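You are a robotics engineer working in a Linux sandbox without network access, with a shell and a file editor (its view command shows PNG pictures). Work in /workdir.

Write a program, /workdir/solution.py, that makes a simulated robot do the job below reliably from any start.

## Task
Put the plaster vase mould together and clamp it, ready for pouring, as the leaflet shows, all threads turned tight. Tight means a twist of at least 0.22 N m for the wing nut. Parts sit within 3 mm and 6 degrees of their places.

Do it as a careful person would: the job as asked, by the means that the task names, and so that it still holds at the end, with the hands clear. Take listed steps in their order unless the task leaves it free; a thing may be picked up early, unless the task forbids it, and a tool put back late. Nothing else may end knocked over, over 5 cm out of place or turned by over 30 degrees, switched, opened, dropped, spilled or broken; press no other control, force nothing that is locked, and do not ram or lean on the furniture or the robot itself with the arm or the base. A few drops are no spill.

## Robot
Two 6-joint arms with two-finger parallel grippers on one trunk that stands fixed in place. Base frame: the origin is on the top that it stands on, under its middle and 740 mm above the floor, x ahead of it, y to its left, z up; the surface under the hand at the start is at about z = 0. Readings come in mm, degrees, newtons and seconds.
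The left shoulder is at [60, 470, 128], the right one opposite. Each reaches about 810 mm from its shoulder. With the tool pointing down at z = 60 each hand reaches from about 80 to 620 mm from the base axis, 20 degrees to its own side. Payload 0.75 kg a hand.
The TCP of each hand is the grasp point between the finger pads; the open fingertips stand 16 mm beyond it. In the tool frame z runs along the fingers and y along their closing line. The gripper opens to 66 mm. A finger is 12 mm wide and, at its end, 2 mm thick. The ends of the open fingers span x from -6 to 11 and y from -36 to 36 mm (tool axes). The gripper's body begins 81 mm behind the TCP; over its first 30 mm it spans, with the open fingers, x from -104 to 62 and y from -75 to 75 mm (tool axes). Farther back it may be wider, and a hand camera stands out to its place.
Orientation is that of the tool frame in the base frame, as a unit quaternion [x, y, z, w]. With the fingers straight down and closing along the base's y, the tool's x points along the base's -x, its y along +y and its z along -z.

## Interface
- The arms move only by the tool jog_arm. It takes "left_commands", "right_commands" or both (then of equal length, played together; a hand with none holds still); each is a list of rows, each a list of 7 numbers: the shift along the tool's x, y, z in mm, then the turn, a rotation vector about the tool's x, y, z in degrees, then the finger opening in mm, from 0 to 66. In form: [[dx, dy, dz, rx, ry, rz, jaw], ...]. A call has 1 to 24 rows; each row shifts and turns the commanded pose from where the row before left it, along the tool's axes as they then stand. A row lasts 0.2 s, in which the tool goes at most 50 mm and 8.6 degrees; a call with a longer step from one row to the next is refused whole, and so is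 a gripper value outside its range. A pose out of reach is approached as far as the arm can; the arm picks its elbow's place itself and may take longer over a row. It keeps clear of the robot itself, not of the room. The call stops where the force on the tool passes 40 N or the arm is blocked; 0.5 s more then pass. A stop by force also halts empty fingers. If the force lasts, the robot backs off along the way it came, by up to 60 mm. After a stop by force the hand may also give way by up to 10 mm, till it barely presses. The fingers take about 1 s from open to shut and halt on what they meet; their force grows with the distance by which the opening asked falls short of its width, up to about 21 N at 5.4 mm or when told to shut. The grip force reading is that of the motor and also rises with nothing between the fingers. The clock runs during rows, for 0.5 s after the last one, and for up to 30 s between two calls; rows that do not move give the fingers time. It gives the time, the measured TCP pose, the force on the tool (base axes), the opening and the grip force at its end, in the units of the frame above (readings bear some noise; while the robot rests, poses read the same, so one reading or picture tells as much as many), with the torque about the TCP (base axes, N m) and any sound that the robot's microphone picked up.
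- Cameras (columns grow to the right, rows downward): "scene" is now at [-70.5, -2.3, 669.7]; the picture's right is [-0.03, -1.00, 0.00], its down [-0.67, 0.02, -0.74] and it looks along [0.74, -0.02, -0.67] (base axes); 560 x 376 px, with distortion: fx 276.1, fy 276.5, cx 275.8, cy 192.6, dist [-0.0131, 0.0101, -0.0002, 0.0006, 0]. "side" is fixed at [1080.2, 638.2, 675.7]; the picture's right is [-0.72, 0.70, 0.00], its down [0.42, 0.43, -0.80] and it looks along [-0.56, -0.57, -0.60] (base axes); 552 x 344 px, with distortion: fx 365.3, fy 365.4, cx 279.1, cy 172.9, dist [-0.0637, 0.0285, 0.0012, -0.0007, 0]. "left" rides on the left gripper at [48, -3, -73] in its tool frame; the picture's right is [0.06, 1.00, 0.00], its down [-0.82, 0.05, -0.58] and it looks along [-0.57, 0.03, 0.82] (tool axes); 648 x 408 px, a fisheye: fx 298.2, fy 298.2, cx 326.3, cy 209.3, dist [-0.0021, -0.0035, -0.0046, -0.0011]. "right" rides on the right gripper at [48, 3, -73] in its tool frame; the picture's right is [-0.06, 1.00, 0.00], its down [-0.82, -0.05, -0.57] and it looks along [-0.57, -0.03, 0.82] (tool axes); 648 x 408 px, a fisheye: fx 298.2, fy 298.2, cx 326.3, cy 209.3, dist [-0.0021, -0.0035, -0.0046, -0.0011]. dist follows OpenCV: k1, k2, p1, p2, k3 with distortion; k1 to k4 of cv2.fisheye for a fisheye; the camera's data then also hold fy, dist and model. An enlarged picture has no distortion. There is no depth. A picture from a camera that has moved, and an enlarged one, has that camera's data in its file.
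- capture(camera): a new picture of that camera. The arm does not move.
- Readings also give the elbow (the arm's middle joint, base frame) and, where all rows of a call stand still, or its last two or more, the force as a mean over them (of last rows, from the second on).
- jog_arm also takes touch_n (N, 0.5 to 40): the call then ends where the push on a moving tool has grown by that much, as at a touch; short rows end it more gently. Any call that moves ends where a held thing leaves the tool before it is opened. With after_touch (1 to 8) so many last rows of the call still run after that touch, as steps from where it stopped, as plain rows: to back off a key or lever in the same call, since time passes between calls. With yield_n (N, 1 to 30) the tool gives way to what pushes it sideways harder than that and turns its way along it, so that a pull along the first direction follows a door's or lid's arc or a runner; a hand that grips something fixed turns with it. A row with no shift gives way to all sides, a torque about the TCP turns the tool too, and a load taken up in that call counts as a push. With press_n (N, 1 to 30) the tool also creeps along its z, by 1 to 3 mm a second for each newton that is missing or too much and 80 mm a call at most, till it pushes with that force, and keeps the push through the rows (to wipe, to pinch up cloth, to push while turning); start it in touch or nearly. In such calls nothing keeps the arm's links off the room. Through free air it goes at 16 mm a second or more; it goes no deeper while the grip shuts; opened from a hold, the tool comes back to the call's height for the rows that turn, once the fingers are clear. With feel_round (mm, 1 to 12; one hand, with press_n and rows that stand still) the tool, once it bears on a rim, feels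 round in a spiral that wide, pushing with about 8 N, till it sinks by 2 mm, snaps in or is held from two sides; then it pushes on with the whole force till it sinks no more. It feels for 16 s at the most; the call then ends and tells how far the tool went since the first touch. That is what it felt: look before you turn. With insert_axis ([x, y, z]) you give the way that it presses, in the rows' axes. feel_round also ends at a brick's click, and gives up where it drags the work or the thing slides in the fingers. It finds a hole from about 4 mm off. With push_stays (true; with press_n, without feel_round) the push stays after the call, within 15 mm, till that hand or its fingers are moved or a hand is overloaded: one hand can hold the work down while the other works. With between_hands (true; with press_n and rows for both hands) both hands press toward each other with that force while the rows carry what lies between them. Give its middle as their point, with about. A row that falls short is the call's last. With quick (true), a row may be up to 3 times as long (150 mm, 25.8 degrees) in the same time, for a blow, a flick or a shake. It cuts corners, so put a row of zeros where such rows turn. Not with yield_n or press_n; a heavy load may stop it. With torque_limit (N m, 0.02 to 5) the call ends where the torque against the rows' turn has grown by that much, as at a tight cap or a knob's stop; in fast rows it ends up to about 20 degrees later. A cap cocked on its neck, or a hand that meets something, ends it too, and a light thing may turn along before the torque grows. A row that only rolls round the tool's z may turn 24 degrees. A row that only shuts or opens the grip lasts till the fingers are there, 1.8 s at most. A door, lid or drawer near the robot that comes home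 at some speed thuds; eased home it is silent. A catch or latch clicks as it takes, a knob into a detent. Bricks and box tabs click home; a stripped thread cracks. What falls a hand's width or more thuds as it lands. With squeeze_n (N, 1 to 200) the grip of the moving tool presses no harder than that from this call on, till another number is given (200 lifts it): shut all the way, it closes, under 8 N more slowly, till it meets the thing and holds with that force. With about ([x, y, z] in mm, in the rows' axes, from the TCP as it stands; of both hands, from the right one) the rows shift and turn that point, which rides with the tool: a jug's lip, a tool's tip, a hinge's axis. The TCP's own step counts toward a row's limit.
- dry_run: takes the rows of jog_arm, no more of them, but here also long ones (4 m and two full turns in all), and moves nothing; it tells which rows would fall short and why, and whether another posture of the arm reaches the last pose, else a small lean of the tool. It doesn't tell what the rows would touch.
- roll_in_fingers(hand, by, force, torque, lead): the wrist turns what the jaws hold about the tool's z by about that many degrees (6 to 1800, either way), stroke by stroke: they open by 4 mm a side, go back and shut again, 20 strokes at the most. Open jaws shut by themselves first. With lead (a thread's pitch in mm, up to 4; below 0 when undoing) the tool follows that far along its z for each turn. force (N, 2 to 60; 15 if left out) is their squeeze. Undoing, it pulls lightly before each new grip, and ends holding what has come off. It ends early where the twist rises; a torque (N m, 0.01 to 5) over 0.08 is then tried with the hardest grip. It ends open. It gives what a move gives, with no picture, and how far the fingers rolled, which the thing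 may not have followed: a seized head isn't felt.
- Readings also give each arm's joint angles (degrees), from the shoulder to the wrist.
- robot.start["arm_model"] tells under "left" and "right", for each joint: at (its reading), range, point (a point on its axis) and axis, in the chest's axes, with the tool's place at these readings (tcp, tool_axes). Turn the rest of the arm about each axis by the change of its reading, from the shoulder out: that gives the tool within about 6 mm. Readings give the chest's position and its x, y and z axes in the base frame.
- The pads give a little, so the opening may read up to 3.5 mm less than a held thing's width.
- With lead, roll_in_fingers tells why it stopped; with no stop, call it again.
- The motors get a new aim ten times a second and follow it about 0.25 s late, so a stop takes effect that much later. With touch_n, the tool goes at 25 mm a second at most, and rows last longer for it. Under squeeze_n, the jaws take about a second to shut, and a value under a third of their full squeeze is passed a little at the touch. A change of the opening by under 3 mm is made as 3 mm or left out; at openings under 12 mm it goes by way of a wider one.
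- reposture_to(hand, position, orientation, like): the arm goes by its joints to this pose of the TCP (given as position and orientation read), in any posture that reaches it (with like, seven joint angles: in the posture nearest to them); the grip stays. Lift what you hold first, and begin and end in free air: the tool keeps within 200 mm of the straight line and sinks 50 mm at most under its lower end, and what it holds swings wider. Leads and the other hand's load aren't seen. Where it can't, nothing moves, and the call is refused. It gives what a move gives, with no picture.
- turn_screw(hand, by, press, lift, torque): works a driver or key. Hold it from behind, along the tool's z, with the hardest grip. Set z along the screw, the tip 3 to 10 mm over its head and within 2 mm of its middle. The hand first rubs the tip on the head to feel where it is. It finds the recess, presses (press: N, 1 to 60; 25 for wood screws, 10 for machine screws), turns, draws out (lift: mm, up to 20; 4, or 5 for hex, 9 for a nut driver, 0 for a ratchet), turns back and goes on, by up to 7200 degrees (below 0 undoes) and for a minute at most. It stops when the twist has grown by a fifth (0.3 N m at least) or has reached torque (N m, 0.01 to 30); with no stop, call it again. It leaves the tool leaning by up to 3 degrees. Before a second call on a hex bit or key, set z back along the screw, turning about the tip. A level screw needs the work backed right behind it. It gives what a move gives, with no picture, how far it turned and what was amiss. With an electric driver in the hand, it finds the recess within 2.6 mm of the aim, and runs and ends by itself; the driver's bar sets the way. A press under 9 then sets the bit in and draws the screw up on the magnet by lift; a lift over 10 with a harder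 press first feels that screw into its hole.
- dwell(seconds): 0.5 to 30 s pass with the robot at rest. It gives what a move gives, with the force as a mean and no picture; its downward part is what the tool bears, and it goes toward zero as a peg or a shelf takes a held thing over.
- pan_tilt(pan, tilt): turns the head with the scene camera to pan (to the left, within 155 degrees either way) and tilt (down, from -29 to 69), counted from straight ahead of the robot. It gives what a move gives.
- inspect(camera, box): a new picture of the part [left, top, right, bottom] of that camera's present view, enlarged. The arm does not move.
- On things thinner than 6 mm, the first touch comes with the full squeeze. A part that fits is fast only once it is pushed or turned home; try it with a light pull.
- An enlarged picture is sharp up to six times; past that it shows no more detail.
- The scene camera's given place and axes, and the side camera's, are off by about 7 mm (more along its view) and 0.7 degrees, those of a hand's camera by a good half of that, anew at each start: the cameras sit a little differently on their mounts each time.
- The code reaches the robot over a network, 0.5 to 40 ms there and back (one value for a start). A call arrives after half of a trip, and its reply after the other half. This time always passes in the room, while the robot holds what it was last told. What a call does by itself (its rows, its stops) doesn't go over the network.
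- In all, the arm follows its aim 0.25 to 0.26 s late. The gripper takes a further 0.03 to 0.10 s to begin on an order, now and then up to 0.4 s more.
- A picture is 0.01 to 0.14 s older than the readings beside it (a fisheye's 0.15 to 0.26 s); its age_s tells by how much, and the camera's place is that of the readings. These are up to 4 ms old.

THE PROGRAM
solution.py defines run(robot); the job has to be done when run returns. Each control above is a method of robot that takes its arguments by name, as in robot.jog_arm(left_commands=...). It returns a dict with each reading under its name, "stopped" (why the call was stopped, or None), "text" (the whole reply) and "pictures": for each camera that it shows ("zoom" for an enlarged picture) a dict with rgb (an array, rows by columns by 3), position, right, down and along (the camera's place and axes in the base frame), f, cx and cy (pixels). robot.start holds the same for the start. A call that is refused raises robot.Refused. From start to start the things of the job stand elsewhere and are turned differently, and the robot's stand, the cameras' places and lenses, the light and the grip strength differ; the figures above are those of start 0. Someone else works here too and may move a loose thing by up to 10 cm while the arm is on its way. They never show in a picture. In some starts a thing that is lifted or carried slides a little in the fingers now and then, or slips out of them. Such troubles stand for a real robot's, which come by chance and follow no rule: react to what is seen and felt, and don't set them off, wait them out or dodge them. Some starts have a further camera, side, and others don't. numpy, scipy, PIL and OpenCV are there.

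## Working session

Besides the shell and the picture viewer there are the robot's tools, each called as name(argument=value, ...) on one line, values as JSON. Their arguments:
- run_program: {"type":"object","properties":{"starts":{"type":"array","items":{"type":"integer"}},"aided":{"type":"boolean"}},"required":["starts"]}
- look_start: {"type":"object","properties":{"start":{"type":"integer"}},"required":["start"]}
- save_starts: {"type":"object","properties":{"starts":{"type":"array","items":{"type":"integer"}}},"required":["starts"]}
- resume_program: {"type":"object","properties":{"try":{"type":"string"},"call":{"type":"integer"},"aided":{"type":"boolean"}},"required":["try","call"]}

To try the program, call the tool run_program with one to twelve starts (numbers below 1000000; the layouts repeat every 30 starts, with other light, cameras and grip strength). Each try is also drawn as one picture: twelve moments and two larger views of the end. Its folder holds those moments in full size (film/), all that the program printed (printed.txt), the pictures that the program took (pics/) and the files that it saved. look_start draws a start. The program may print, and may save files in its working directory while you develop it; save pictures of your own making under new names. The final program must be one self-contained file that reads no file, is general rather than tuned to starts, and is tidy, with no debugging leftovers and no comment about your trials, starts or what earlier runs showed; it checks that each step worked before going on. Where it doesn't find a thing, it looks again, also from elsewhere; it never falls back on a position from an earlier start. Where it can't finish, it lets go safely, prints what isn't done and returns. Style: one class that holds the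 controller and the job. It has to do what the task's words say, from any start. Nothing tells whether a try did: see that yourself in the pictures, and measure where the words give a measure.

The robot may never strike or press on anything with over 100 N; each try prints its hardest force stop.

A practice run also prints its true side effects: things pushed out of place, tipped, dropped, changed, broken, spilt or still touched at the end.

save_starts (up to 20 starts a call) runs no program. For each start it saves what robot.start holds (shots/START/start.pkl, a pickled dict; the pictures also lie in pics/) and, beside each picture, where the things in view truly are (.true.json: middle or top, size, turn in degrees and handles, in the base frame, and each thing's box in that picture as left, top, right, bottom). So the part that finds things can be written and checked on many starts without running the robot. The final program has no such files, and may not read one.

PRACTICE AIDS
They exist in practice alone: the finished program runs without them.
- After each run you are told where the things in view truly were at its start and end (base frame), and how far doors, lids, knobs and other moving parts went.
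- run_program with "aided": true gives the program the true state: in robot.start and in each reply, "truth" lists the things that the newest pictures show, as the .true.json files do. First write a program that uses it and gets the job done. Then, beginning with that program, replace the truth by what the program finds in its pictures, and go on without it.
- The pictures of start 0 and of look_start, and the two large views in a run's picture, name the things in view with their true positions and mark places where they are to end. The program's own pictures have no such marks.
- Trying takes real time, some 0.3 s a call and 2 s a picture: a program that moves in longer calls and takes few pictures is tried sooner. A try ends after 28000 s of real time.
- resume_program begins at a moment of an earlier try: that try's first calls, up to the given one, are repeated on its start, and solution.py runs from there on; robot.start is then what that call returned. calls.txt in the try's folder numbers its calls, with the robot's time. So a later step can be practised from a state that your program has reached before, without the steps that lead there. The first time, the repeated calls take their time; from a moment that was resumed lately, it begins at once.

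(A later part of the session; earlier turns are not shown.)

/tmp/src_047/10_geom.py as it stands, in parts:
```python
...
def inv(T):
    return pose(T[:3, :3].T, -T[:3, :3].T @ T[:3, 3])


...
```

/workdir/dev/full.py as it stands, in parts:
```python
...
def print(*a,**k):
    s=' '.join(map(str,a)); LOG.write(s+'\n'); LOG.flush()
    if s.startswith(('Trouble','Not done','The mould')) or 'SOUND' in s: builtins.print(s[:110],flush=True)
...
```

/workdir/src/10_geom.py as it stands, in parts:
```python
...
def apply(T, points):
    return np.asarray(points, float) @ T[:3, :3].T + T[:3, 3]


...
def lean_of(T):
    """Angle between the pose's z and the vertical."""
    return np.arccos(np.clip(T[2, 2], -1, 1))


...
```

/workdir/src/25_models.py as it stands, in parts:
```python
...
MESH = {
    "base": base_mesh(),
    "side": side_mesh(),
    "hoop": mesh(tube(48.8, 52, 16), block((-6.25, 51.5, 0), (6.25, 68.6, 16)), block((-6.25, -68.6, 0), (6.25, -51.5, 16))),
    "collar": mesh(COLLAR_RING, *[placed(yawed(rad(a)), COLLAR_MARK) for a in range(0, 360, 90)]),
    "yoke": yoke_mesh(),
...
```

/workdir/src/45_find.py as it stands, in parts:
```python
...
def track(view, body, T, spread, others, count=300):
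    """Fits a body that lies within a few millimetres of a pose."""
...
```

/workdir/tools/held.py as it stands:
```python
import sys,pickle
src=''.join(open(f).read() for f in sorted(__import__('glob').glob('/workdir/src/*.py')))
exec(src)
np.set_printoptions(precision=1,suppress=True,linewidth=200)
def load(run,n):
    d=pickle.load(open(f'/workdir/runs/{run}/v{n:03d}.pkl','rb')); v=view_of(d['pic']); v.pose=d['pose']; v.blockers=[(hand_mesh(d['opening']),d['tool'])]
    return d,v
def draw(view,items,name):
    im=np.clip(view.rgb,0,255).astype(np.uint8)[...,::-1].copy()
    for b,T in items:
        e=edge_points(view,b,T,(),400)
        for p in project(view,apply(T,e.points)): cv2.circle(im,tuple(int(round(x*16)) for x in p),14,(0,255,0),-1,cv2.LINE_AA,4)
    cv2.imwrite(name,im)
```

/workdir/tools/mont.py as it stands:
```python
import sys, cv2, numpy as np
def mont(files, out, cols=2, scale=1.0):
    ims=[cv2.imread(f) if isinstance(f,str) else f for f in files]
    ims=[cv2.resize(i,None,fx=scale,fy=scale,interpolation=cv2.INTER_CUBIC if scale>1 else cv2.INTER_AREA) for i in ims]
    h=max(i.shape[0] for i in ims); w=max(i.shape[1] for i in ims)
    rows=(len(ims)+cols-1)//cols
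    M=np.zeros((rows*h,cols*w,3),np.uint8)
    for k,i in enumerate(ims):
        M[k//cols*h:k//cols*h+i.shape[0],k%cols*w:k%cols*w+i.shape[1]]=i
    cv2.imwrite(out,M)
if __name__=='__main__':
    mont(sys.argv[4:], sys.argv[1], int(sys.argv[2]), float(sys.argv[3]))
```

run_program(starts=[261,291,192,193,195,197,198,199,202,204,205,206])

```text
start 261: the program ran to its end; ended at 1555 s after 1014 calls; force stops 1, the hardest at 40 N; side effects: none; picture: runs/066_start261/film.png
truly, at the start (base frame, mm): mould base middle [377.0, -80.0, 81.0], turned 90.0 degrees; plaster mould side middle [538.0, -442.0, 50.0], turned -38.0 degrees; plaster mould side middle [606.0, -130.0, 50.0], turned -167.0 degrees; plaster mould side middle [387.0, -429.0, 50.0], turned -76.0 degrees; plaster mould side middle [611.0, -297.0, 50.0], turned -100.0 degrees; mould hoop middle [517.0, 134.0, 20.0], turned -89.0 degrees; plaster mould collar middle [556.0, 314.0, 21.0], turned -40.0 degrees; wooden yoke middle [339.0, 217.0, 29.0], turned 89.0 degrees; slip funnel middle [425.0, 291.0, 41.0], turned 89.0 degrees; wing nut middle [324.0, 58.0, 21.0], turned 150.0 degrees; wing nut middle [397.0, 106.0, 21.0], turned -73.0 degrees; vase mould leaflet middle [162.0, 18.0, 133.0], turned 91.0 degrees; mould ware board middle [461.0, -54.0, 16.0], turned 89.0 degrees
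truly, at the end (base frame, mm): mould base middle [372.0, -41.0, 81.0], turned 94.0 degrees; plaster mould side middle [405.0, -39.0, 78.0], turned 5.0 degrees; plaster mould side middle [369.0, -9.0, 78.0], turned 94.0 degrees; plaster mould side middle [375.0, -75.0, 78.0], turned -86.0 degrees; plaster mould side middle [338.0, -45.0, 78.0], turned -175.0 degrees; mould hoop middle [372.0, -42.0, 80.0], turned -85.0 degrees; plaster mould collar middle [371.0, -42.0, 119.0], turned -175.0 degrees; wooden yoke middle [372.0, -41.0, 133.0], turned -86.0 degrees; slip funnel middle [372.0, -41.0, 147.0], turned -148.0 degrees; wing nut middle [366.0, 36.0, 149.0], turned 73.0 degrees; wing nut middle [378.0, -119.0, 149.0], turned 177.0 degrees
Trouble: the nut isn't seen in the hand.
Trouble: the left arm was stopped: stopped in row 13 (left hand): the force on the tool passed its limit at 40
The mould is together and clamped.

start 291: the program ran to its end; ended at 1299 s after 867 calls; force stops 0; side effects: none; picture: runs/066_start291/film.png
truly, at the start (base frame, mm): mould base middle [377.0, -80.0, 81.0], turned 90.0 degrees; plaster mould side middle [538.0, -442.0, 50.0], turned -38.0 degrees; plaster mould side middle [606.0, -130.0, 50.0], turned -167.0 degrees; plaster mould side middle [387.0, -429.0, 50.0], turned -76.0 degrees; plaster mould side middle [611.0, -297.0, 50.0], turned -100.0 degrees; mould hoop middle [517.0, 134.0, 20.0], turned -89.0 degrees; plaster mould collar middle [556.0, 314.0, 21.0], turned -40.0 degrees; wooden yoke middle [339.0, 217.0, 29.0], turned 89.0 degrees; slip funnel middle [425.0, 291.0, 41.0], turned 89.0 degrees; wing nut middle [324.0, 58.0, 21.0], turned 150.0 degrees; wing nut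 middle [397.0, 106.0, 21.0], turned -73.0 degrees; vase mould leaflet middle [162.0, 18.0, 133.0], turned 91.0 degrees; mould ware board middle [461.0, -54.0, 16.0], turned 89.0 degrees
truly, at the end (base frame, mm): mould base middle [369.0, -44.0, 81.0], turned 93.0 degrees; plaster mould side middle [403.0, -42.0, 78.0], turned 3.0 degrees; plaster mould side middle [368.0, -10.0, 78.0], turned 93.0 degrees; plaster mould side middle [371.0, -77.0, 78.0], turned -86.0 degrees; plaster mould side middle [336.0, -46.0, 78.0], turned -177.0 degrees; mould hoop middle [370.0, -44.0, 80.0], turned -85.0 degrees; plaster mould collar middle [369.0, -44.0, 119.0], turned -177.0 degrees; wooden yoke middle [369.0, -45.0, 133.0], turned -87.0 degrees; slip funnel middle [369.0, -45.0, 147.0], turned -178.0 degrees; wing nut middle [365.0, 34.0, 149.0], turned -109.0 degrees; wing nut middle [373.0, -122.0, 149.0], turned 176.0 degrees
The mould is together and clamped.

start 192: the program ran to its end; ended at 1380 s after 926 calls; force stops 0; side effects: none; picture: runs/066_start192/film.png
truly, at the start (base frame, mm): mould base middle [424.0, -54.0, 81.0], turned -155.0 degrees; plaster mould side middle [597.0, -109.0, 50.0], turned -84.0 degrees; plaster mould side middle [407.0, -207.0, 50.0], turned 112.0 degrees; plaster mould side middle [513.0, -400.0, 50.0], turned -50.0 degrees; plaster mould side middle [411.0, -391.0, 50.0], turned -61.0 degrees; mould hoop middle [587.0, 150.0, 20.0], turned 37.0 degrees; plaster mould collar middle [602.0, 343.0, 21.0], turned -107.0 degrees; wooden yoke middle [340.0, 258.0, 29.0], turned 89.0 degrees; slip funnel middle [427.0, 331.0, 41.0], turned 89.0 degrees; wing nut middle [408.0, 101.0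, 21.0], turned -81.0 degrees; wing nut middle [436.0, 415.0, 9.0], turned -10.0 degrees; vase mould leaflet middle [163.0, 38.0, 133.0], turned 88.0 degrees; mould ware board middle [459.0, -15.0, 16.0], turned 89.0 degrees
truly, at the end (base frame, mm): mould base middle [374.0, 13.0, 81.0], turned -95.0 degrees; plaster mould side middle [341.0, 16.0, 78.0], turned 175.0 degrees; plaster mould side middle [372.0, -20.0, 78.0], turned -95.0 degrees; plaster mould side middle [377.0, 46.0, 78.0], turned 85.0 degrees; plaster mould side middle [407.0, 10.0, 78.0], turned -6.0 degrees; mould hoop middle [375.0, 13.0, 80.0], turned 87.0 degrees; plaster mould collar middle [374.0, 13.0, 119.0], turned 175.0 degrees; wooden yoke middle [374.0, 14.0, 133.0], turned 85.0 degrees; slip funnel middle [374.0, 13.0, 147.0], turned -124.0 degrees; wing nut middle [381.0, 91.0, 149.0], turned -103.0 degrees; wing nut middle [367.0, -64.0, 149.0], turned -179.0 degrees
The mould is together and clamped.

start 193: the program ran to its end; ended at 1354 s after 897 calls; force stops 0; side effects: none; picture: runs/066_start193/film.png
truly, at the start (base frame, mm): mould base middle [425.0, -30.0, 81.0], turned 90.0 degrees; plaster mould side middle [391.0, -206.0, 50.0], turned 172.0 degrees; plaster mould side middle [463.0, -351.0, 50.0], turned 151.0 degrees; plaster mould side middle [308.0, -184.0, 50.0], turned 171.0 degrees; plaster mould side middle [362.0, -314.0, 50.0], turned -93.0 degrees; mould hoop middle [605.0, -28.0, 20.0], turned 44.0 degrees; plaster mould collar middle [553.0, 361.0, 21.0], turned 140.0 degrees; wooden yoke middle [330.0, 240.0, 29.0], turned 90.0 degrees; slip funnel middle [422.0, 235.0, 39.0], turned -2.0 degrees; wing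 nut middle [386.0, 406.0, 7.0], turned -149.0 degrees; wing nut middle [284.0, 281.0, 12.0], turned 87.0 degrees; vase mould leaflet middle [164.0, -37.0, 133.0], turned 88.0 degrees; mould ware board middle [455.0, -30.0, 16.0], turned 90.0 degrees
truly, at the end (base frame, mm): mould base middle [394.0, -4.0, 81.0], turned 109.0 degrees; plaster mould side middle [383.0, 28.0, 78.0], turned 108.0 degrees; plaster mould side middle [405.0, -35.0, 78.0], turned -71.0 degrees; plaster mould side middle [426.0, 7.0, 78.0], turned 19.0 degrees; plaster mould side middle [362.0, -15.0, 78.0], turned -161.0 degrees; mould hoop middle [394.0, -5.0, 80.0], turned 111.0 degrees; plaster mould collar middle [394.0, -4.0, 119.0], turned 19.0 degrees; wooden yoke middle [394.0, -3.0, 133.0], turned -71.0 degrees; slip funnel middle [394.0, -4.0, 147.0], turned 77.0 degrees; wing nut middle [420.0, -77.0, 149.0], turned 178.0 degrees; wing nut middle [369.0, 70.0, 149.0], turned 72.0 degrees
The mould is together and clamped.

start 195: the program ran to its end; ended at 1286 s after 840 calls; force stops 0; side effects: none; picture: runs/066_start195/film.png
truly, at the start (base frame, mm): mould base middle [425.0, 20.0, 81.0], turned 90.0 degrees; plaster mould side middle [592.0, 84.0, 50.0], turned 22.0 degrees; plaster mould side middle [498.0, -181.0, 50.0], turned 83.0 degrees; plaster mould side middle [291.0, -284.0, 50.0], turned 96.0 degrees; plaster mould side middle [439.0, -338.0, 50.0], turned 120.0 degrees; mould hoop middle [530.0, 220.0, 20.0], turned 90.0 degrees; plaster mould collar middle [587.0, 375.0, 21.0], turned 108.0 degrees; wooden yoke middle [330.0, 290.0, 29.0], turned 90.0 degrees; slip funnel middle [467.0, 323.0, 39.0], turned 50.0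 degrees; wing nut middle [341.0, 428.0, 21.0], turned -93.0 degrees; wing nut middle [316.0, 91.0, 21.0], turned -113.0 degrees; vase mould leaflet middle [170.0, 20.0, 133.0], turned 90.0 degrees; mould ware board middle [455.0, 20.0, 16.0], turned 90.0 degrees
truly, at the end (base frame, mm): mould base middle [395.0, -7.0, 81.0], turned 70.0 degrees; plaster mould side middle [407.0, 24.0, 78.0], turned 70.0 degrees; plaster mould side middle [364.0, 4.0, 78.0], turned 160.0 degrees; plaster mould side middle [427.0, -19.0, 78.0], turned -19.0 degrees; plaster mould side middle [385.0, -39.0, 78.0], turned -110.0 degrees; mould hoop middle [396.0, -9.0, 80.0], turned 71.0 degrees; plaster mould collar middle [396.0, -8.0, 119.0], turned 160.0 degrees; wooden yoke middle [396.0, -7.0, 133.0], turned -110.0 degrees; slip funnel middle [396.0, -7.0, 147.0], turned 90.0 degrees; wing nut middle [422.0, 66.0, 149.0], turned 80.0 degrees; wing nut middle [369.0, -81.0, 149.0], turned -172.0 degrees
The mould is together and clamped.

start 197: the program ran to its end; ended at 1493 s after 949 calls; force stops 0; side effects: none; picture: runs/066_start197/film.png
truly, at the start (base frame, mm): mould base middle [399.0, -100.0, 81.0], turned -86.0 degrees; plaster mould side middle [598.0, -416.0, 50.0], turned -54.0 degrees; plaster mould side middle [502.0, -352.0, 50.0], turned -129.0 degrees; plaster mould side middle [576.0, -73.0, 50.0], turned 65.0 degrees; plaster mould side middle [362.0, -308.0, 50.0], turned 34.0 degrees; mould hoop middle [586.0, 37.0, 20.0], turned -95.0 degrees; plaster mould collar middle [576.0, 286.0, 21.0], turned 147.0 degrees; wooden yoke middle [332.0, 200.0, 29.0], turned 90.0 degrees; slip funnel middle [410.0, 316.0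, 39.0], turned 110.0 degrees; wing nut middle [475.0, 132.0, 21.0], turned -1.0 degrees; wing nut middle [386.0, 38.0, 21.0], turned 22.0 degrees; vase mould leaflet middle [172.0, -86.0, 133.0], turned 88.0 degrees; mould ware board middle [458.0, -70.0, 16.0], turned 90.0 degrees
truly, at the end (base frame, mm): mould base middle [384.0, -15.0, 81.0], turned -76.0 degrees; plaster mould side middle [352.0, -22.0, 78.0], turned -166.0 degrees; plaster mould side middle [392.0, -47.0, 78.0], turned -76.0 degrees; plaster mould side middle [376.0, 18.0, 78.0], turned 104.0 degrees; plaster mould side middle [416.0, -7.0, 78.0], turned 14.0 degrees; mould hoop middle [384.0, -15.0, 80.0], turned 103.0 degrees; plaster mould collar middle [384.0, -15.0, 119.0], turned -167.0 degrees; wooden yoke middle [384.0, -16.0, 133.0], turned -76.0 degrees; slip funnel middle [384.0, -16.0, 147.0], turned -115.0 degrees; wing nut middle [403.0, -90.0, 149.0], turned 143.0 degrees; wing nut middle [365.0, 61.0, 149.0], turned 76.0 degrees
Trouble: the right arm was stopped: stopped in row 6 (right hand): the held thing left the tool; the commanded
The mould is together and clamped.

start 198: the program ran to its end; ended at 1287 s after 851 calls; force stops 0; side effects: none; picture: runs/066_start198/film.png
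truly, at the start (base frame, mm): mould base middle [424.0, -51.0, 81.0], turned 90.0 degrees; plaster mould side middle [501.0, -323.0, 50.0], turned 76.0 degrees; plaster mould side middle [344.0, -318.0, 50.0], turned -18.0 degrees; plaster mould side middle [460.0, -210.0, 50.0], turned -6.0 degrees; plaster mould side middle [585.0, -437.0, 50.0], turned -137.0 degrees; mould hoop middle [588.0, 107.0, 20.0], turned 12.0 degrees; plaster mould collar middle [540.0, 320.0, 21.0], turned 141.0 degrees; wooden yoke middle [331.0, 220.0, 29.0], turned 90.0 degrees; slip funnel middle [396.0, 332.0, 40.0], turned -175.0 degrees; wing nut middle [416.0, 97.0, 20.0], turned -96.0 degrees; wing nut middle [394.0, 179.0, 20.0], turned -170.0 degrees; vase mould leaflet middle [170.0, -30.0, 133.0], turned 90.0 degrees; mould ware board middle [454.0, -51.0, 16.0], turned 90.0 degrees
truly, at the end (base frame, mm): mould base middle [401.0, -33.0, 81.0], turned 95.0 degrees; plaster mould side middle [404.0, -66.0, 78.0], turned -85.0 degrees; plaster mould side middle [434.0, -31.0, 78.0], turned 5.0 degrees; plaster mould side middle [398.0, 0.0, 78.0], turned 94.0 degrees; plaster mould side middle [368.0, -36.0, 78.0], turned -175.0 degrees; mould hoop middle [401.0, -34.0, 80.0], turned 94.0 degrees; plaster mould collar middle [401.0, -33.0, 119.0], turned 4.0 degrees; wooden yoke middle [401.0, -34.0, 133.0], turned -85.0 degrees; slip funnel middle [401.0, -35.0, 147.0], turned 7.0 degrees; wing nut middle [408.0, -111.0, 149.0], turned -1.0 degrees; wing nut middle [395.0, 45.0, 149.0], turned 78.0 degrees
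The mould is together and clamped.

start 199: the program ran to its end; ended at 1499 s after 989 calls; force stops 0; side effects: none; picture: runs/066_start199/film.png
truly, at the start (base frame, mm): mould base middle [404.0, -50.0, 81.0], turned -167.0 degrees; plaster mould side middle [495.0, -196.0, 50.0], turned -118.0 degrees; plaster mould side middle [581.0, -319.0, 50.0], turned 53.0 degrees; plaster mould side middle [381.0, -349.0, 50.0], turned -127.0 degrees; plaster mould side middle [594.0, -182.0, 50.0], turned -43.0 degrees; mould hoop middle [485.0, 157.0, 20.0], turned 55.0 degrees; plaster mould collar middle [573.0, 317.0, 21.0], turned -61.0 degrees; wooden yoke middle [324.0, 225.0, 29.0], turned 90.0 degrees; slip funnel middle [408.0, 301.0, 41.0], turned 90.0 degrees; wing nut middle [331.0, 88.0, 21.0], turned 54.0 degrees; wing nut middle [414.0, 385.0, 10.0], turned -35.0 degrees; vase mould leaflet middle [171.0, -42.0, 133.0], turned 90.0 degrees; mould ware board middle [451.0, -44.0, 16.0], turned 90.0 degrees
truly, at the end (base frame, mm): mould base middle [389.0, -9.0, 81.0], turned -90.0 degrees; plaster mould side middle [423.0, -8.0, 78.0], turned 0.0 degrees; plaster mould side middle [389.0, 25.0, 78.0], turned 90.0 degrees; plaster mould side middle [390.0, -42.0, 78.0], turned -89.0 degrees; plaster mould side middle [356.0, -9.0, 78.0], turned -179.0 degrees; mould hoop middle [389.0, -9.0, 80.0], turned 91.0 degrees; plaster mould collar middle [390.0, -9.0, 119.0], turned -90.0 degrees; wooden yoke middle [389.0, -8.0, 133.0], turned -90.0 degrees; slip funnel middle [390.0, -8.0, 147.0], turned 152.0 degrees; wing nut middle [389.0, 69.0, 149.0], turned 65.0 degrees; wing nut middle [390.0, -87.0, 149.0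], turned 179.0 degrees
Trouble: the nut gets no nearer to its place.
The mould is together and clamped.

start 202: the program ran to its end; ended at 1342 s after 873 calls; force stops 0; side effects: none; picture: runs/066_start202/film.png
truly, at the start (base frame, mm): mould base middle [425.0, 20.0, 81.0], turned 90.0 degrees; plaster mould side middle [371.0, -334.0, 50.0], turned -180.0 degrees; plaster mould side middle [319.0, -62.0, 50.0], turned 161.0 degrees; plaster mould side middle [508.0, -167.0, 50.0], turned -143.0 degrees; plaster mould side middle [489.0, -344.0, 50.0], turned -24.0 degrees; mould hoop middle [567.0, 237.0, 20.0], turned 89.0 degrees; plaster mould collar middle [566.0, 364.0, 21.0], turned -87.0 degrees; wooden yoke middle [330.0, 290.0, 29.0], turned 90.0 degrees; slip funnel middle [432.0, 418.0, 39.0], turned -79.0 degrees; wing nut middle [429.0, 172.0, 21.0], turned -161.0 degrees; wing nut middle [367.0, 454.0, 8.0], turned -8.0 degrees; vase mould leaflet middle [164.0, 37.0, 133.0], turned 92.0 degrees; mould ware board middle [455.0, 20.0, 16.0], turned 90.0 degrees
truly, at the end (base frame, mm): mould base middle [405.0, -10.0, 81.0], turned 100.0 degrees; plaster mould side middle [400.0, 23.0, 78.0], turned 100.0 degrees; plaster mould side middle [438.0, -4.0, 78.0], turned 10.0 degrees; plaster mould side middle [373.0, -16.0, 78.0], turned -170.0 degrees; plaster mould side middle [411.0, -43.0, 78.0], turned -80.0 degrees; mould hoop middle [406.0, -11.0, 80.0], turned 100.0 degrees; plaster mould collar middle [406.0, -10.0, 119.0], turned -80.0 degrees; wooden yoke middle [405.0, -11.0, 133.0], turned -80.0 degrees; slip funnel middle [406.0, -10.0, 147.0], turned 44.0 degrees; wing nut middle [392.0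, 67.0, 149.0], turned -105.0 degrees; wing nut middle [419.0, -86.0, 149.0], turned -178.0 degrees
The mould is together and clamped.

start 204: the program ran to its end; ended at 2302 s after 1465 calls; force stops 0; side effects: mould collar broken; picture: runs/066_start204/film.png
truly, at the start (base frame, mm): mould base middle [398.0, -213.0, 81.0], turned 97.0 degrees; plaster mould side middle [541.0, -169.0, 50.0], turned -105.0 degrees; plaster mould side middle [611.0, -359.0, 50.0], turned -40.0 degrees; plaster mould side middle [441.0, -372.0, 50.0], turned 98.0 degrees; plaster mould side middle [614.0, -78.0, 50.0], turned 43.0 degrees; mould hoop middle [575.0, 226.0, 20.0], turned -169.0 degrees; plaster mould collar middle [530.0, 369.0, 21.0], turned -9.0 degrees; wooden yoke middle [327.0, 238.0, 29.0], turned 91.0 degrees; slip funnel middle [411.0, 314.0, 41.0], turned 91.0 degrees; wing nut middle [420.0, 217.0, 21.0], turned 159.0 degrees; wing nut middle [592.0, 40.0, 21.0], turned -149.0 degrees; vase mould leaflet middle [164.0, -36.0, 133.0], turned 89.0 degrees; mould ware board middle [457.0, -30.0, 16.0], turned 91.0 degrees
truly, at the end (base frame, mm): mould base middle [353.0, 6.0, 81.0], turned 91.0 degrees; plaster mould side middle [320.0, 5.0, 78.0], turned -179.0 degrees; plaster mould side middle [386.0, 6.0, 78.0], turned 2.0 degrees; plaster mould side middle [354.0, -28.0, 78.0], turned -90.0 degrees; plaster mould side middle [352.0, 39.0, 78.0], turned 92.0 degrees; mould hoop middle [353.0, 6.0, 80.0], turned -85.0 degrees; plaster mould collar middle [-2504.0, -9899.0, -60731.0], turned 91.0 degrees; wooden yoke middle [353.0, 5.0, 134.0], turned 91.0 degrees; slip funnel middle [403.0, 373.0, 41.0], turned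 90.0 degrees; wing nut middle [314.0, -330.0, 23.0], turned 29.0 degrees; wing nut middle [351.0, 84.0, 149.0], turned 95.0 degrees
   SOUND crash
Trouble: the mould isn't where it was.
Trouble: the mould isn't where it was.
Trouble: the mould isn't where it was.
Trouble: the mould isn't where it was.
Trouble: the mould isn't where it was.
Trouble: the mould isn't where it was.
Trouble: the yoke doesn't go into its seat.
Trouble: the mould isn't where it was.
Trouble: the mould isn't where it was.
Trouble: the mould isn't where it was.
Trouble: the mould isn't where it was.
Trouble: the mould isn't where it was.
Trouble: the mould isn't where it was.
Trouble: the mould isn't where it was.
Trouble: the mould isn't where it was.
Trouble: the mould isn't where it was.
Trouble: the mould isn't where it was.
Not done: nut, funnel.

start 205: the program ran to its end; ended at 1776 s after 1068 calls; force stops 0; side effects: none; picture: runs/066_start205/film.png
truly, at the start (base frame, mm): mould base middle [425.0, -80.0, 81.0], turned 90.0 degrees; plaster mould side middle [437.0, -479.0, 50.0], turned -99.0 degrees; plaster mould side middle [615.0, -203.0, 50.0], turned -12.0 degrees; plaster mould side middle [375.0, -399.0, 50.0], turned 145.0 degrees; plaster mould side middle [529.0, -455.0, 50.0], turned 91.0 degrees; mould hoop middle [595.0, -30.0, 20.0], turned -50.0 degrees; plaster mould collar middle [544.0, 318.0, 21.0], turned 82.0 degrees; wooden yoke middle [330.0, 190.0, 29.0], turned 90.0 degrees; slip funnel middle [437.0, 308.0, 39.0], turned -31.0 degrees; wing nut middle [315.0, -29.0, 21.0], turned -8.0 degrees; wing nut middle [469.0, 96.0, 21.0], turned 57.0 degrees; vase mould leaflet middle [170.0, -80.0, 133.0], turned 90.0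 degrees; mould ware board middle [455.0, -80.0, 16.0], turned 90.0 degrees
truly, at the end (base frame, mm): mould base middle [396.0, -25.0, 81.0], turned 104.0 degrees; plaster mould side middle [404.0, -57.0, 78.0], turned -77.0 degrees; plaster mould side middle [364.0, -32.0, 78.0], turned -166.0 degrees; plaster mould side middle [429.0, -17.0, 78.0], turned 13.0 degrees; plaster mould side middle [389.0, 8.0, 78.0], turned 103.0 degrees; mould hoop middle [396.0, -25.0, 80.0], turned -76.0 degrees; plaster mould collar middle [397.0, -25.0, 119.0], turned 13.0 degrees; wooden yoke middle [396.0, -25.0, 133.0], turned -76.0 degrees; slip funnel middle [397.0, -25.0, 147.0], turned 103.0 degrees; wing nut middle [415.0, -101.0, 149.0], turned 161.0 degrees; wing nut middle [378.0, 51.0, 149.0], turned 77.0 degrees
Trouble: the nut isn't where it was.
The mould is together and clamped.

start 206: the program ran to its end; ended at 1367 s after 898 calls; force stops 0; side effects: none; picture: runs/066_start206/film.png
truly, at the start (base frame, mm): mould base middle [385.0, -148.0, 81.0], turned 80.0 degrees; plaster mould side middle [509.0, -469.0, 50.0], turned -169.0 degrees; plaster mould side middle [350.0, -500.0, 50.0], turned 10.0 degrees; plaster mould side middle [564.0, -225.0, 50.0], turned 6.0 degrees; plaster mould side middle [522.0, -346.0, 50.0], turned 147.0 degrees; mould hoop middle [517.0, 45.0, 20.0], turned 0.0 degrees; plaster mould collar middle [566.0, 284.0, 21.0], turned 149.0 degrees; wooden yoke middle [327.0, 164.0, 29.0], turned 90.0 degrees; slip funnel middle [397.0, 276.0, 40.0], turned -24.0 degrees; wing nut middle [422.0, 52.0, 20.0], turned 45.0 degrees; wing nut middle [614.0, 113.0, 20.0], turned 163.0 degrees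; vase mould leaflet middle [163.0, -106.0, 133.0], turned 91.0 degrees; mould ware board middle [452.0, -106.0, 16.0], turned 90.0 degrees
truly, at the end (base frame, mm): mould base middle [355.0, -33.0, 81.0], turned 90.0 degrees; plaster mould side middle [355.0, 0.0, 78.0], turned 90.0 degrees; plaster mould side middle [356.0, -67.0, 78.0], turned -90.0 degrees; plaster mould side middle [322.0, -34.0, 78.0], turned -180.0 degrees; plaster mould side middle [389.0, -34.0, 78.0], turned 0.0 degrees; mould hoop middle [356.0, -35.0, 80.0], turned 91.0 degrees; plaster mould collar middle [356.0, -34.0, 119.0], turned 180.0 degrees; wooden yoke middle [354.0, -33.0, 133.0], turned 90.0 degrees; slip funnel middle [354.0, -33.0, 147.0], turned -142.0 degrees; wing nut middle [355.0, 45.0, 149.0], turned 52.0 degrees; wing nut middle [355.0, -111.0, 149.0], turned 180.0 degrees
The mould is together and clamped.
```

```bash
cd /workdir; N=$(grep -n "SOUND" runs/066_start204/log.txt | head -1 | cut -d: -f1); sed -n "$((N-40)),$((N+22))p" runs/066_start204/log.txt | cut -c1-170; cat runs/066_start204/printed.txt | head -5; ls runs/066_start204 | grep -v "^v\|^cp"
```

```text
   settle 3 calls, left [-0.8 -0.2 -0.6]
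   press 40.7 33>34.9 27>32.0 ~27>31.2 23>25.1 17>20.5 ~17>15.7 8>10.6 3>5.3 -2>0.7
   v51 hoop score 0.75 share 0.16 moved [ 0.6  0.5  0.6 -1.2 -1.1  0.5]
   v51 hoop score 0.78 share 0.17 moved [ 0.5  0.3  0.7 -2.  -1.1  0.2]
   v51 base score 0.68 share 0.39 moved [-0.  -1.4 -0.7  0.1  0.   0.1]
   misfit 0.88 [-0.8 -2.1 -1.7 -0.4  0.5  0.2]
   v52 base score 0.75 share 0.42 moved [-0.3 -1.3  0.5  0.4 -0.   0.2]
   v52 hoop score 0.81 share 0.31 moved [ 0.5 -1.2 -0.1  0.2 -0.4  0.8]
   misfit 0.51 [-1.2 -0.4 -0.1 -0.4 -0.2  0.8]
CHECKPOINT 6 call 373
   v53 mould score 0.70 share 0.57 moved [ 0.  -0.1 -0.   0.  -0.   0. ]
[576] fit_part collar
   plan collar left cost 0.1 n1 lean 0/0 s0 w26 at [28. 20. 20.] from [535. 431.] t0 r0 to [366.   8. 110.] t0 0.6s
   plan collar left cost 0.1 n1 lean 0/0 s0 w26 at [28. 20. 20.] from [535. 431.] t0 r0 to [366.   8. 110.] t0 0.8s
   v54 collar score 0.66 share 0.84 moved [-1.9 -5.8  0.8  0.2 -0.1 -0. ]
   closed 26.4 33.2
   v55 collar score 0.67 share 0.69 moved [ 0.9 -0.   1.6 -0.1 -0.1  1.5]
   plan collar left cost 0.2 n1 lean 1/0 s0 w26 at [28. 19. 18.] from [531. 426.] t1 r-1 to [366.   8. 110.] t0 0.1s
   v56 collar score 0.69 share 0.69 moved [ 0.   0.1  0.1  0.1 -0.3 -0.2]
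   v56 base score 0.85 share 0.25 moved [ 0.1 -0.9  0.3  0.  -0.1 -0.2]
   settle 7 calls, left [-0.3 -0.1  1.8]
   press 10.8 3>1.2
   v57 collar score 0.67 share 0.69 moved [ 0.  -0.1 -0.  -0.1  0.1  0.3]
   v57 base score 0.81 share 0.26 moved [ 0.1 -0.8  0.5  0.   0.1 -0.1]
   misfit 0.17 [-0.1 -0.3 -0.  -0.3  0.5  0.3]
   v58 base score 0.83 share 0.29 moved [ 0.1 -1.   0.3 -0.   0.   0. ]
   v58 collar score 0.59 share 0.82 moved [ 0.3  0.1 -0.2  0.3  0.8 -0.6]
   misfit 0.26 [ 0.  -0.5 -0.2  0.8 -0.3 -0.6]
CHECKPOINT 7 call 418
   v59 mould score 0.73 share 0.50 moved [-0. -0.  0.  0. -0.  0.]
[641] fit_part yoke
   plan yoke left cost 0.4 n1 lean 15/15 s0 w44 at [-0.  0. 19.] from [329. 303.] t0 r0 to [366.   8. 128.] t0 0.1s
   plan yoke left cost 0.4 n1 lean 15/15 s0 w44 at [-0.  0. 19.] from [329. 303.] t0 r0 to [366.   8. 128.] t0 0.1s
   v60 yoke score 0.91 share 0.67 moved [-0.1 -8.7  0.3  0.1  0.2 -0.1]
   closed 43.0 33.1
   v61 yoke score 0.85 share 0.61 moved [-0.  -1.8  1.3 -0.2  0.5  0.2]
   plan yoke left cost 0.2 n1 lean 15/15 s0 w44 at [ 2.  0. 18.] from [326. 296.] t1 r0 to [366.   8. 128.] t0 0.1s
   v62 yoke score 0.89 share 0.60 moved [-0.   0.1  0.  -0.1  0.4  0. ]
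   settle 8 calls, left [ 0.6  0.9 -2. ]
   press 26.0 18>20.5 13>17.6 ~13>11.5 3>4.5 -2>1.5
   SOUND crash
   v63 yoke score 0.91 share 0.57 moved [-0.1  2.3  2.  -0.1 -0.2  0.4]
Trouble: the mould isn't where it was.
CHECKPOINT 8 call 468
   v64 mould score 0.59 share 0.50 moved [-0.2 -0.2  0.   0.  -0.   0. ]
   new yo(328,293,91/0)
[717] fit_part yoke
   plan yoke left cost 0.4 n1 lean 15/15 s0 w44 at [-6.  0. 18.] from [328. 293.] t0 r0 to [366.   8. 128.] t0 0.1s
   plan yoke left cost 0.4 n1 lean 15/15 s0 w44 at [-6.  0. 18.] from [328. 293.] t0 r0 to [366.   8. 128.] t0 0.1s
   v65 yoke score 0.93 share 0.72 moved [-0.2 -1.7  0.2  0.1  0.1 -0.2]
   closed 43.0 33.0
   v66 yoke score 0.91 share 0.71 moved [ 0.1 -1.6  0.4 -0.3 -0.3 -0.1]
   plan yoke left cost 0.2 n1 lean 15/15 s0 w44 at [-5. -0. 17.] from [329. 291.] t0 r-0 to [366.   8. 128.] t0 0.0s
   v67 yoke score 0.89 share 0.70 moved [-0.   0.  -0.  -0.   0.3  0. ]
   v67 base score 0.71 share 0.08 moved [-0.2 -0.9  0.   0.1  0.1 -0. ]
   settle 7 calls, left [-0.2  0.3  0.6]
   press 28.6 21>22.5 14>22.4 ~14>22.3
   v68 yoke score 0.90 share 0.71 moved [-0.   0.2  0.2  1.2  0.   0.1]
   v68 base score 0.71 share 0.07 moved [-0.2 -0.8  0.1  0.   0.   0. ]
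Trouble: the mould isn't where it was.
CHECKPOINT 9 call 513
   v69 mould score 0.59 share 0.50 moved [-0.2 -0.2  0.   0.  -0.   0. ]
   new yo(327,291,91/0)
   SOUND crash
Trouble: the mould isn't where it was.
Trouble: the mould isn't where it was.
Trouble: the mould isn't where it was.
Trouble: the mould isn't where it was.
calls.txt
film
film.png
log.txt
pics
printed.txt
solution.py
```

```bash
cd /workdir; grep -l "SOUND" runs/*/log.txt runs/*/printed.txt 2>/dev/null | head -20; ls runs | grep "start47$\|start90$"
```

```text
runs/053_start47/log.txt
runs/057_start90/log.txt
runs/062_start140/log.txt
runs/066_start204/log.txt
runs/053_start47/printed.txt
runs/057_start90/printed.txt
runs/062_start140/printed.txt
runs/066_start204/printed.txt
053_start47
054_start47
055_start47
056_start47
057_start90
058_start90
059_start90
060_start90
```

```bash
cd /workdir; sed -n 428,470p runs/066_start204/calls.txt | tr '\n' ';' | cut -c1-1500; echo; for r in 053_start47 057_start90; do echo == $r; N=$(grep -n "SOUND" runs/$r/log.txt | head -1 | cut -d: -f1); sed -n "$((N-11)),$((N+3))p" runs/$r/log.txt | cut -c1-150; done; cd runs/066_start204; python3 ../../tools/mont.py ../../view/a.png 3 0.65 v058.jpg v062.jpg v063.jpg; ls ../../dev
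```

```text
428 641.4 s inspect;429 647.5 s jog_arm;430 649.2 s jog_arm;431 650.3 s dwell;432 650.3 s inspect;433 651.8 s jog_arm;434 653.0 s jog_arm;435 654.1 s jog_arm;436 655.2 s jog_arm;437 656.4 s jog_arm;438 657.3 s jog_arm;439 658.6 s jog_arm;440 660.4 s jog_arm;441 661.4 s dwell;442 661.5 s inspect;443 667.2 s jog_arm;444 670.4 s jog_arm;445 671.4 s dwell;446 671.4 s inspect;447 672.8 s jog_arm;448 673.9 s jog_arm;449 674.9 s jog_arm;450 675.8 s jog_arm;451 676.8 s jog_arm;452 677.7 s jog_arm;453 678.7 s jog_arm;454 679.6 s jog_arm;455 681.0 s jog_arm;456 682.1 s jog_arm;457 686.2 s jog_arm;458 687.8 s jog_arm;459 688.9 s jog_arm;460 693.1 s jog_arm;461 694.1 s dwell;462 694.1 s inspect;463 700.1 s jog_arm;464 703.5 s jog_arm;465 705.6 s jog_arm;466 706.7 s jog_arm;467 707.9 s jog_arm;468 710.0 s jog_arm;469 715.5 s jog_arm;470 717.2 s jog_arm;

== 053_start47
[652] fit_part yoke
   plan yoke left cost 2.2 n1 lean 15/15 s0 w44 at [-35.   0.  19.] from [331. 200.] t0 r0 to [385. -29. 128.] t0 0.1s
   plan yoke left cost 2.2 n1 lean 15/15 s0 w44 at [-35.   0.  19.] from [331. 200.] t0 r0 to [385. -29. 128.] t0 0.1s
   v62 yoke score 0.91 share 0.85 moved [ 1.  -1.  -0.5  0.1  0.1 -0.1]
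   closed 43.2 22.2
   v63 yoke score 0.76 share 0.77 moved [ 0.2 -0.3  1.1 -0.2  0.7 -0.4]
   plan yoke left cost 2.0 n1 lean 16/15 s0 w44 at [-35.   0.  18.] from [332. 199.] t1 r0 to [385. -29. 128.] t0 0.0s
   v64 yoke score 0.88 share 0.76 moved [-0.   0.   0.  -0.1  0.2  0. ]
   v64 base score 0.96 share 0.03 moved [ 1.3  0.3 -0.2  0.  -0.   0.1]
   settle 3 calls, left [ 0.1  0.3 -0.7]
   STOPPED stopped in row 2 (left hand): the force on the tool passed its limit at 326 N (the readings are from after the stop); the commanded pose is
   SOUND crash, crash, thud
Trouble: the left arm was stopped: stopped in row 2 (left hand): the force on the tool passed its limit at 326 N (the readings are from after the stop
CHECKPOINT 8 call 468
   v65 mould score 0.22 share 0.51 moved [ 0.2  0.6  0.   0.  -0.  -0.4]
== 057_start90
   v58 yoke score 0.91 share 0.67 moved [ 1.3 -1.2 -0.7 -0.   0.4 -0.1]
   closed 43.0 28.2
   v59 yoke score 0.79 share 0.62 moved [-0.  -1.   1.4 -0.1  0.3 -0. ]
   plan yoke left cost 0.9 n1 lean 15/15 s0 w44 at [ 1.  0. 18.] from [326. 258.] t1 r0 to [382.  -9. 128.] t0 0.0s
   v60 yoke score 0.89 share 0.61 moved [-0.  -0.  -0.  -0.   0.6  0. ]
   settle 3 calls, left [ 0.2  0.7 -0.1]
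   press 27.9 20>22.2 14>21.0 ~14>16.2 8>9.4 1>2.8 ~-6>0.5
   v61 yoke score 0.91 share 0.59 moved [ 0.  -0.   0.1 -0.2 -0.1 -0. ]
   v61 base score 0.89 share 0.03 moved [-0.3 -0.2  0.3 -0.   0.   0. ]
   misfit 0.30 [-0.5 -0.   0.6  0.3 -0.4  0.3]
   STOPPED stopped in row 2 (left hand): the force on the tool passed its limit at 210 N (the readings are from after the stop); the commanded pose is
   SOUND crash
   v62 base score 0.50 share 0.03 moved [-0.7 -0.7 -0.  -0.  -0.2  0.1]
Trouble: the mould isn't where it was.
CHECKPOINT 8 call 467
base.py
cal_base.py
cal_base2.py
cal_finger.py
cal_parts.py
ex.py
full.py
g.py
kin.py
t1.py
t10.py
t11.py
t12.py
t13.py
t14.py
t15.py
t16.py
t17.py
t18.py
t19.py
t2.py
t20.py
t21.py
t22.py
t23.py
t24.py
t3.py
t4.py
t5.py
t6.py
t7.py
t8.py
t9.py
test_find.py
test_plan.py
```

View /workdir/view/a.png

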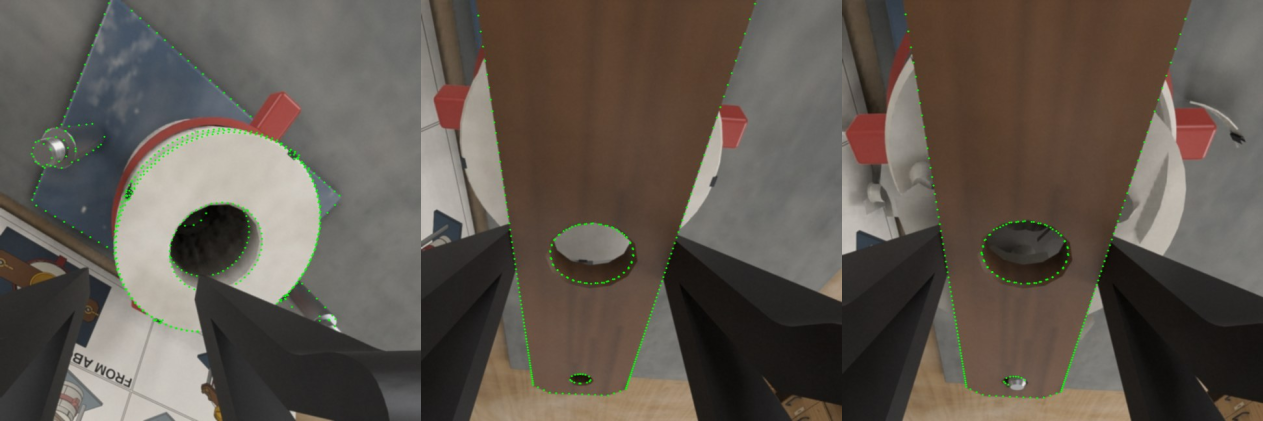

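```bash
cd /workdir; cat > /tmp/h6.py <<'E'
exec(open('/workdir/tools/held.py').read())
import glob,re,os
R=[]
for log in sorted(glob.glob('/workdir/runs/0[56][0-9]_*/log.txt')):
    run=log.split('/')[-2]; L=open(log).read().split('\n')
    try: i=next(i for i,l in enumerate(L) if 'fit_part yoke' in l)
    except StopIteration: continue
    try: j=next(j for j in range(i,i+30) if L[j].strip().startswith('settle'))
    except (StopIteration,IndexError): continue
    ns=[int(m[1]) for l in L[i:j] if (m:=re.match(r'\s+v(\d+) yoke',l))]
    if not ns: continue
    n=ns[-1]
    try: d,v=load(run,n)
    except Exception as e: continue
    P=[T for k,T in d['things'] if k=='yoke'][0]
    dp=pickle.load(open(f'/workdir/runs/{run}/v{n-1:03d}.pkl','rb'))
    exp=d['tool']@inv(dp['tool'])@P
    f=track(v,MESH['yoke'],exp,(3,3,3,.1,.1,.1),[])
    G=inv(f.pose)@d['tool']
    tips=apply(G,[(x,s*23,16) for x in (-1.26,8.65) for s in (1,-1)])
    low=tips[tips[:,2].argmin()]
    pr=next((l.strip() for l in L[j:j+3] if 'press' in l),'')
    R.append((low[2],run,np.degrees(np.pi-lean_of(G)),low[:2],'CRASH' if any('SOUND' in l for l in L[j:j+10]) else '',pr[-30:]))
R.sort(key=lambda r:r[0])
print(len(R))
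for k,r in enumerate(R):
    if k<28 or r[4] or k%10==0: print(k,'%.1f %s lean %.0f'%r[:3],*r[3:])
E
OMP_NUM_THREADS=1 python3 /tmp/h6.py
```

```text
76
0 -1.1 065_start219 lean 30 [ -2.  -22.9]  3 11>13.0 5>7.5 -0>3.1 ~-0>2.1
1 -0.5 065_start213 lean 15 [ -3.4 -23. ]  21>24.3 ~21>18.2 10>7.5 -1>0.5
2 -0.5 062_start140 lean 15 [-3.5 22.9]  9 20>19.8 12>12.7 5>5.4 -2>1.1
3 -0.5 063_start155 lean 30 [ -1.8 -22.7]  .4 8>12.3 ~8>10.1 2>4.5 -2>1.5
4 -0.4 055_start47 lean 15 [-38.7  22.9]   18>18.2 10>10.4 2>1.7 ~-6>1.0
5 -0.4 063_start174 lean 15 [-3.  22.9]  ress 28.6 21>20.4 12>9.6 2>1.5
6 -0.0 065_start194 lean 30 [ -1.4 -23. ]  5 22>22.7 15>16.4 8>7.9 -0>2.6
7 -0.0 063_start161 lean 30 [  2.3 -23. ]  ress 27.6 20>17.3 9>7.3 -1>0.4
8 0.1 062_start118 lean 15 [ -1.9 -22.9]  20>21.0 13>20.9 ~13>11.0 3>2.9
9 0.2 053_start47 lean 15 [-39.3  22.9] CRASH 
10 0.2 065_start243 lean 15 [-3.1 23. ]   ~16>18.4 10>13.4 5>7.9 -0>1.7
11 0.2 057_start90 lean 15 [ -3.5 -23. ] CRASH 0 ~14>16.2 8>9.4 1>2.8 ~-6>0.5
12 0.2 057_start106 lean 15 [-3.1 22.9]  19>18.8 11>10.4 2>0.2 ~-6>-0.1
13 0.2 063_start168 lean 30 [ -1.1 -22.9]  ress 28.6 21>19.7 12>8.4 0>0.6
14 0.3 066_start204 lean 15 [-2.5 23. ] CRASH  13>17.6 ~13>11.5 3>4.5 -2>1.5
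15 0.3 064_start182 lean 15 [-38.4 -23. ]  .5 13>16.0 8>11.7 ~8>9.1 1>0.7
16 0.4 062_start113 lean 15 [ -2.2 -22.8]   20>19.4 11>15.7 ~11>9.1 1>1.6
17 0.4 066_start205 lean 19 [-38.2  23. ]   15>19.7 ~15>17.0 9>7.5 -1>1.7
18 0.5 064_start187 lean 15 [ -3.1 -22.9]  ress 26.6 19>16.6 9>6.2 -2>0.0
19 0.5 057_start105 lean 30 [-2.1 23. ]  21>14.3 6>4.1 -2>-0.3 ~-6>-0.3
20 0.5 064_start191 lean 15 [  2.4 -23. ]  ess 26.5 19>15.2 7>4.8 -2>-0.1
21 0.5 064_start184 lean 15 [ -2.2 -22.9]  ess 29.1 21>19.1 11>8.1 0>-0.2
22 0.7 066_start198 lean 30 [ -2.2 -22.9]  5 20>21.9 14>13.0 5>7.7 -0>2.2
23 0.7 057_start109 lean 15 [-37.9 -23. ]  4 2>4.8 -2>4.1 ~-2>0.0 ~-6>0.1
24 0.7 066_start261 lean 15 [  2.7 -23. ]   24>24.4 16>18.8 11>10.8 3>2.3
25 0.7 062_start124 lean 15 [ -2.4 -23. ]  ess 27.9 20>18.7 11>11.2 3>2.4
26 0.7 064_start186 lean 15 [ -2.5 -22.9]  ess 28.7 21>16.2 8>3.7 -2>-0.0
27 0.8 065_start220 lean 15 [ -3.5 -23. ]  2 13>20.1 ~13>16.8 9>9.4 1>2.9
30 0.8 065_start247 lean 15 [ -2.7 -22.9]   12>19.7 ~12>13.8 6>7.7 -0>0.2
40 1.0 063_start150 lean 15 [ -3.8 -23.1]  ess 27.0 19>16.5 8>6.3 -2>-0.2
50 1.4 064_start183 lean 15 [ -4.2 -23.1]  14>17.6 ~14>13.9 6>7.4 -1>-0.3
60 1.8 064_start181 lean 30 [ -1.6 -22.9]  ress 27.8 20>19.2 11>8.8 1>2.7
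70 2.1 066_start192 lean 15 [  2.3 -23. ]  ess 28.9 21>21.5 13>11.8 4>2.7
```

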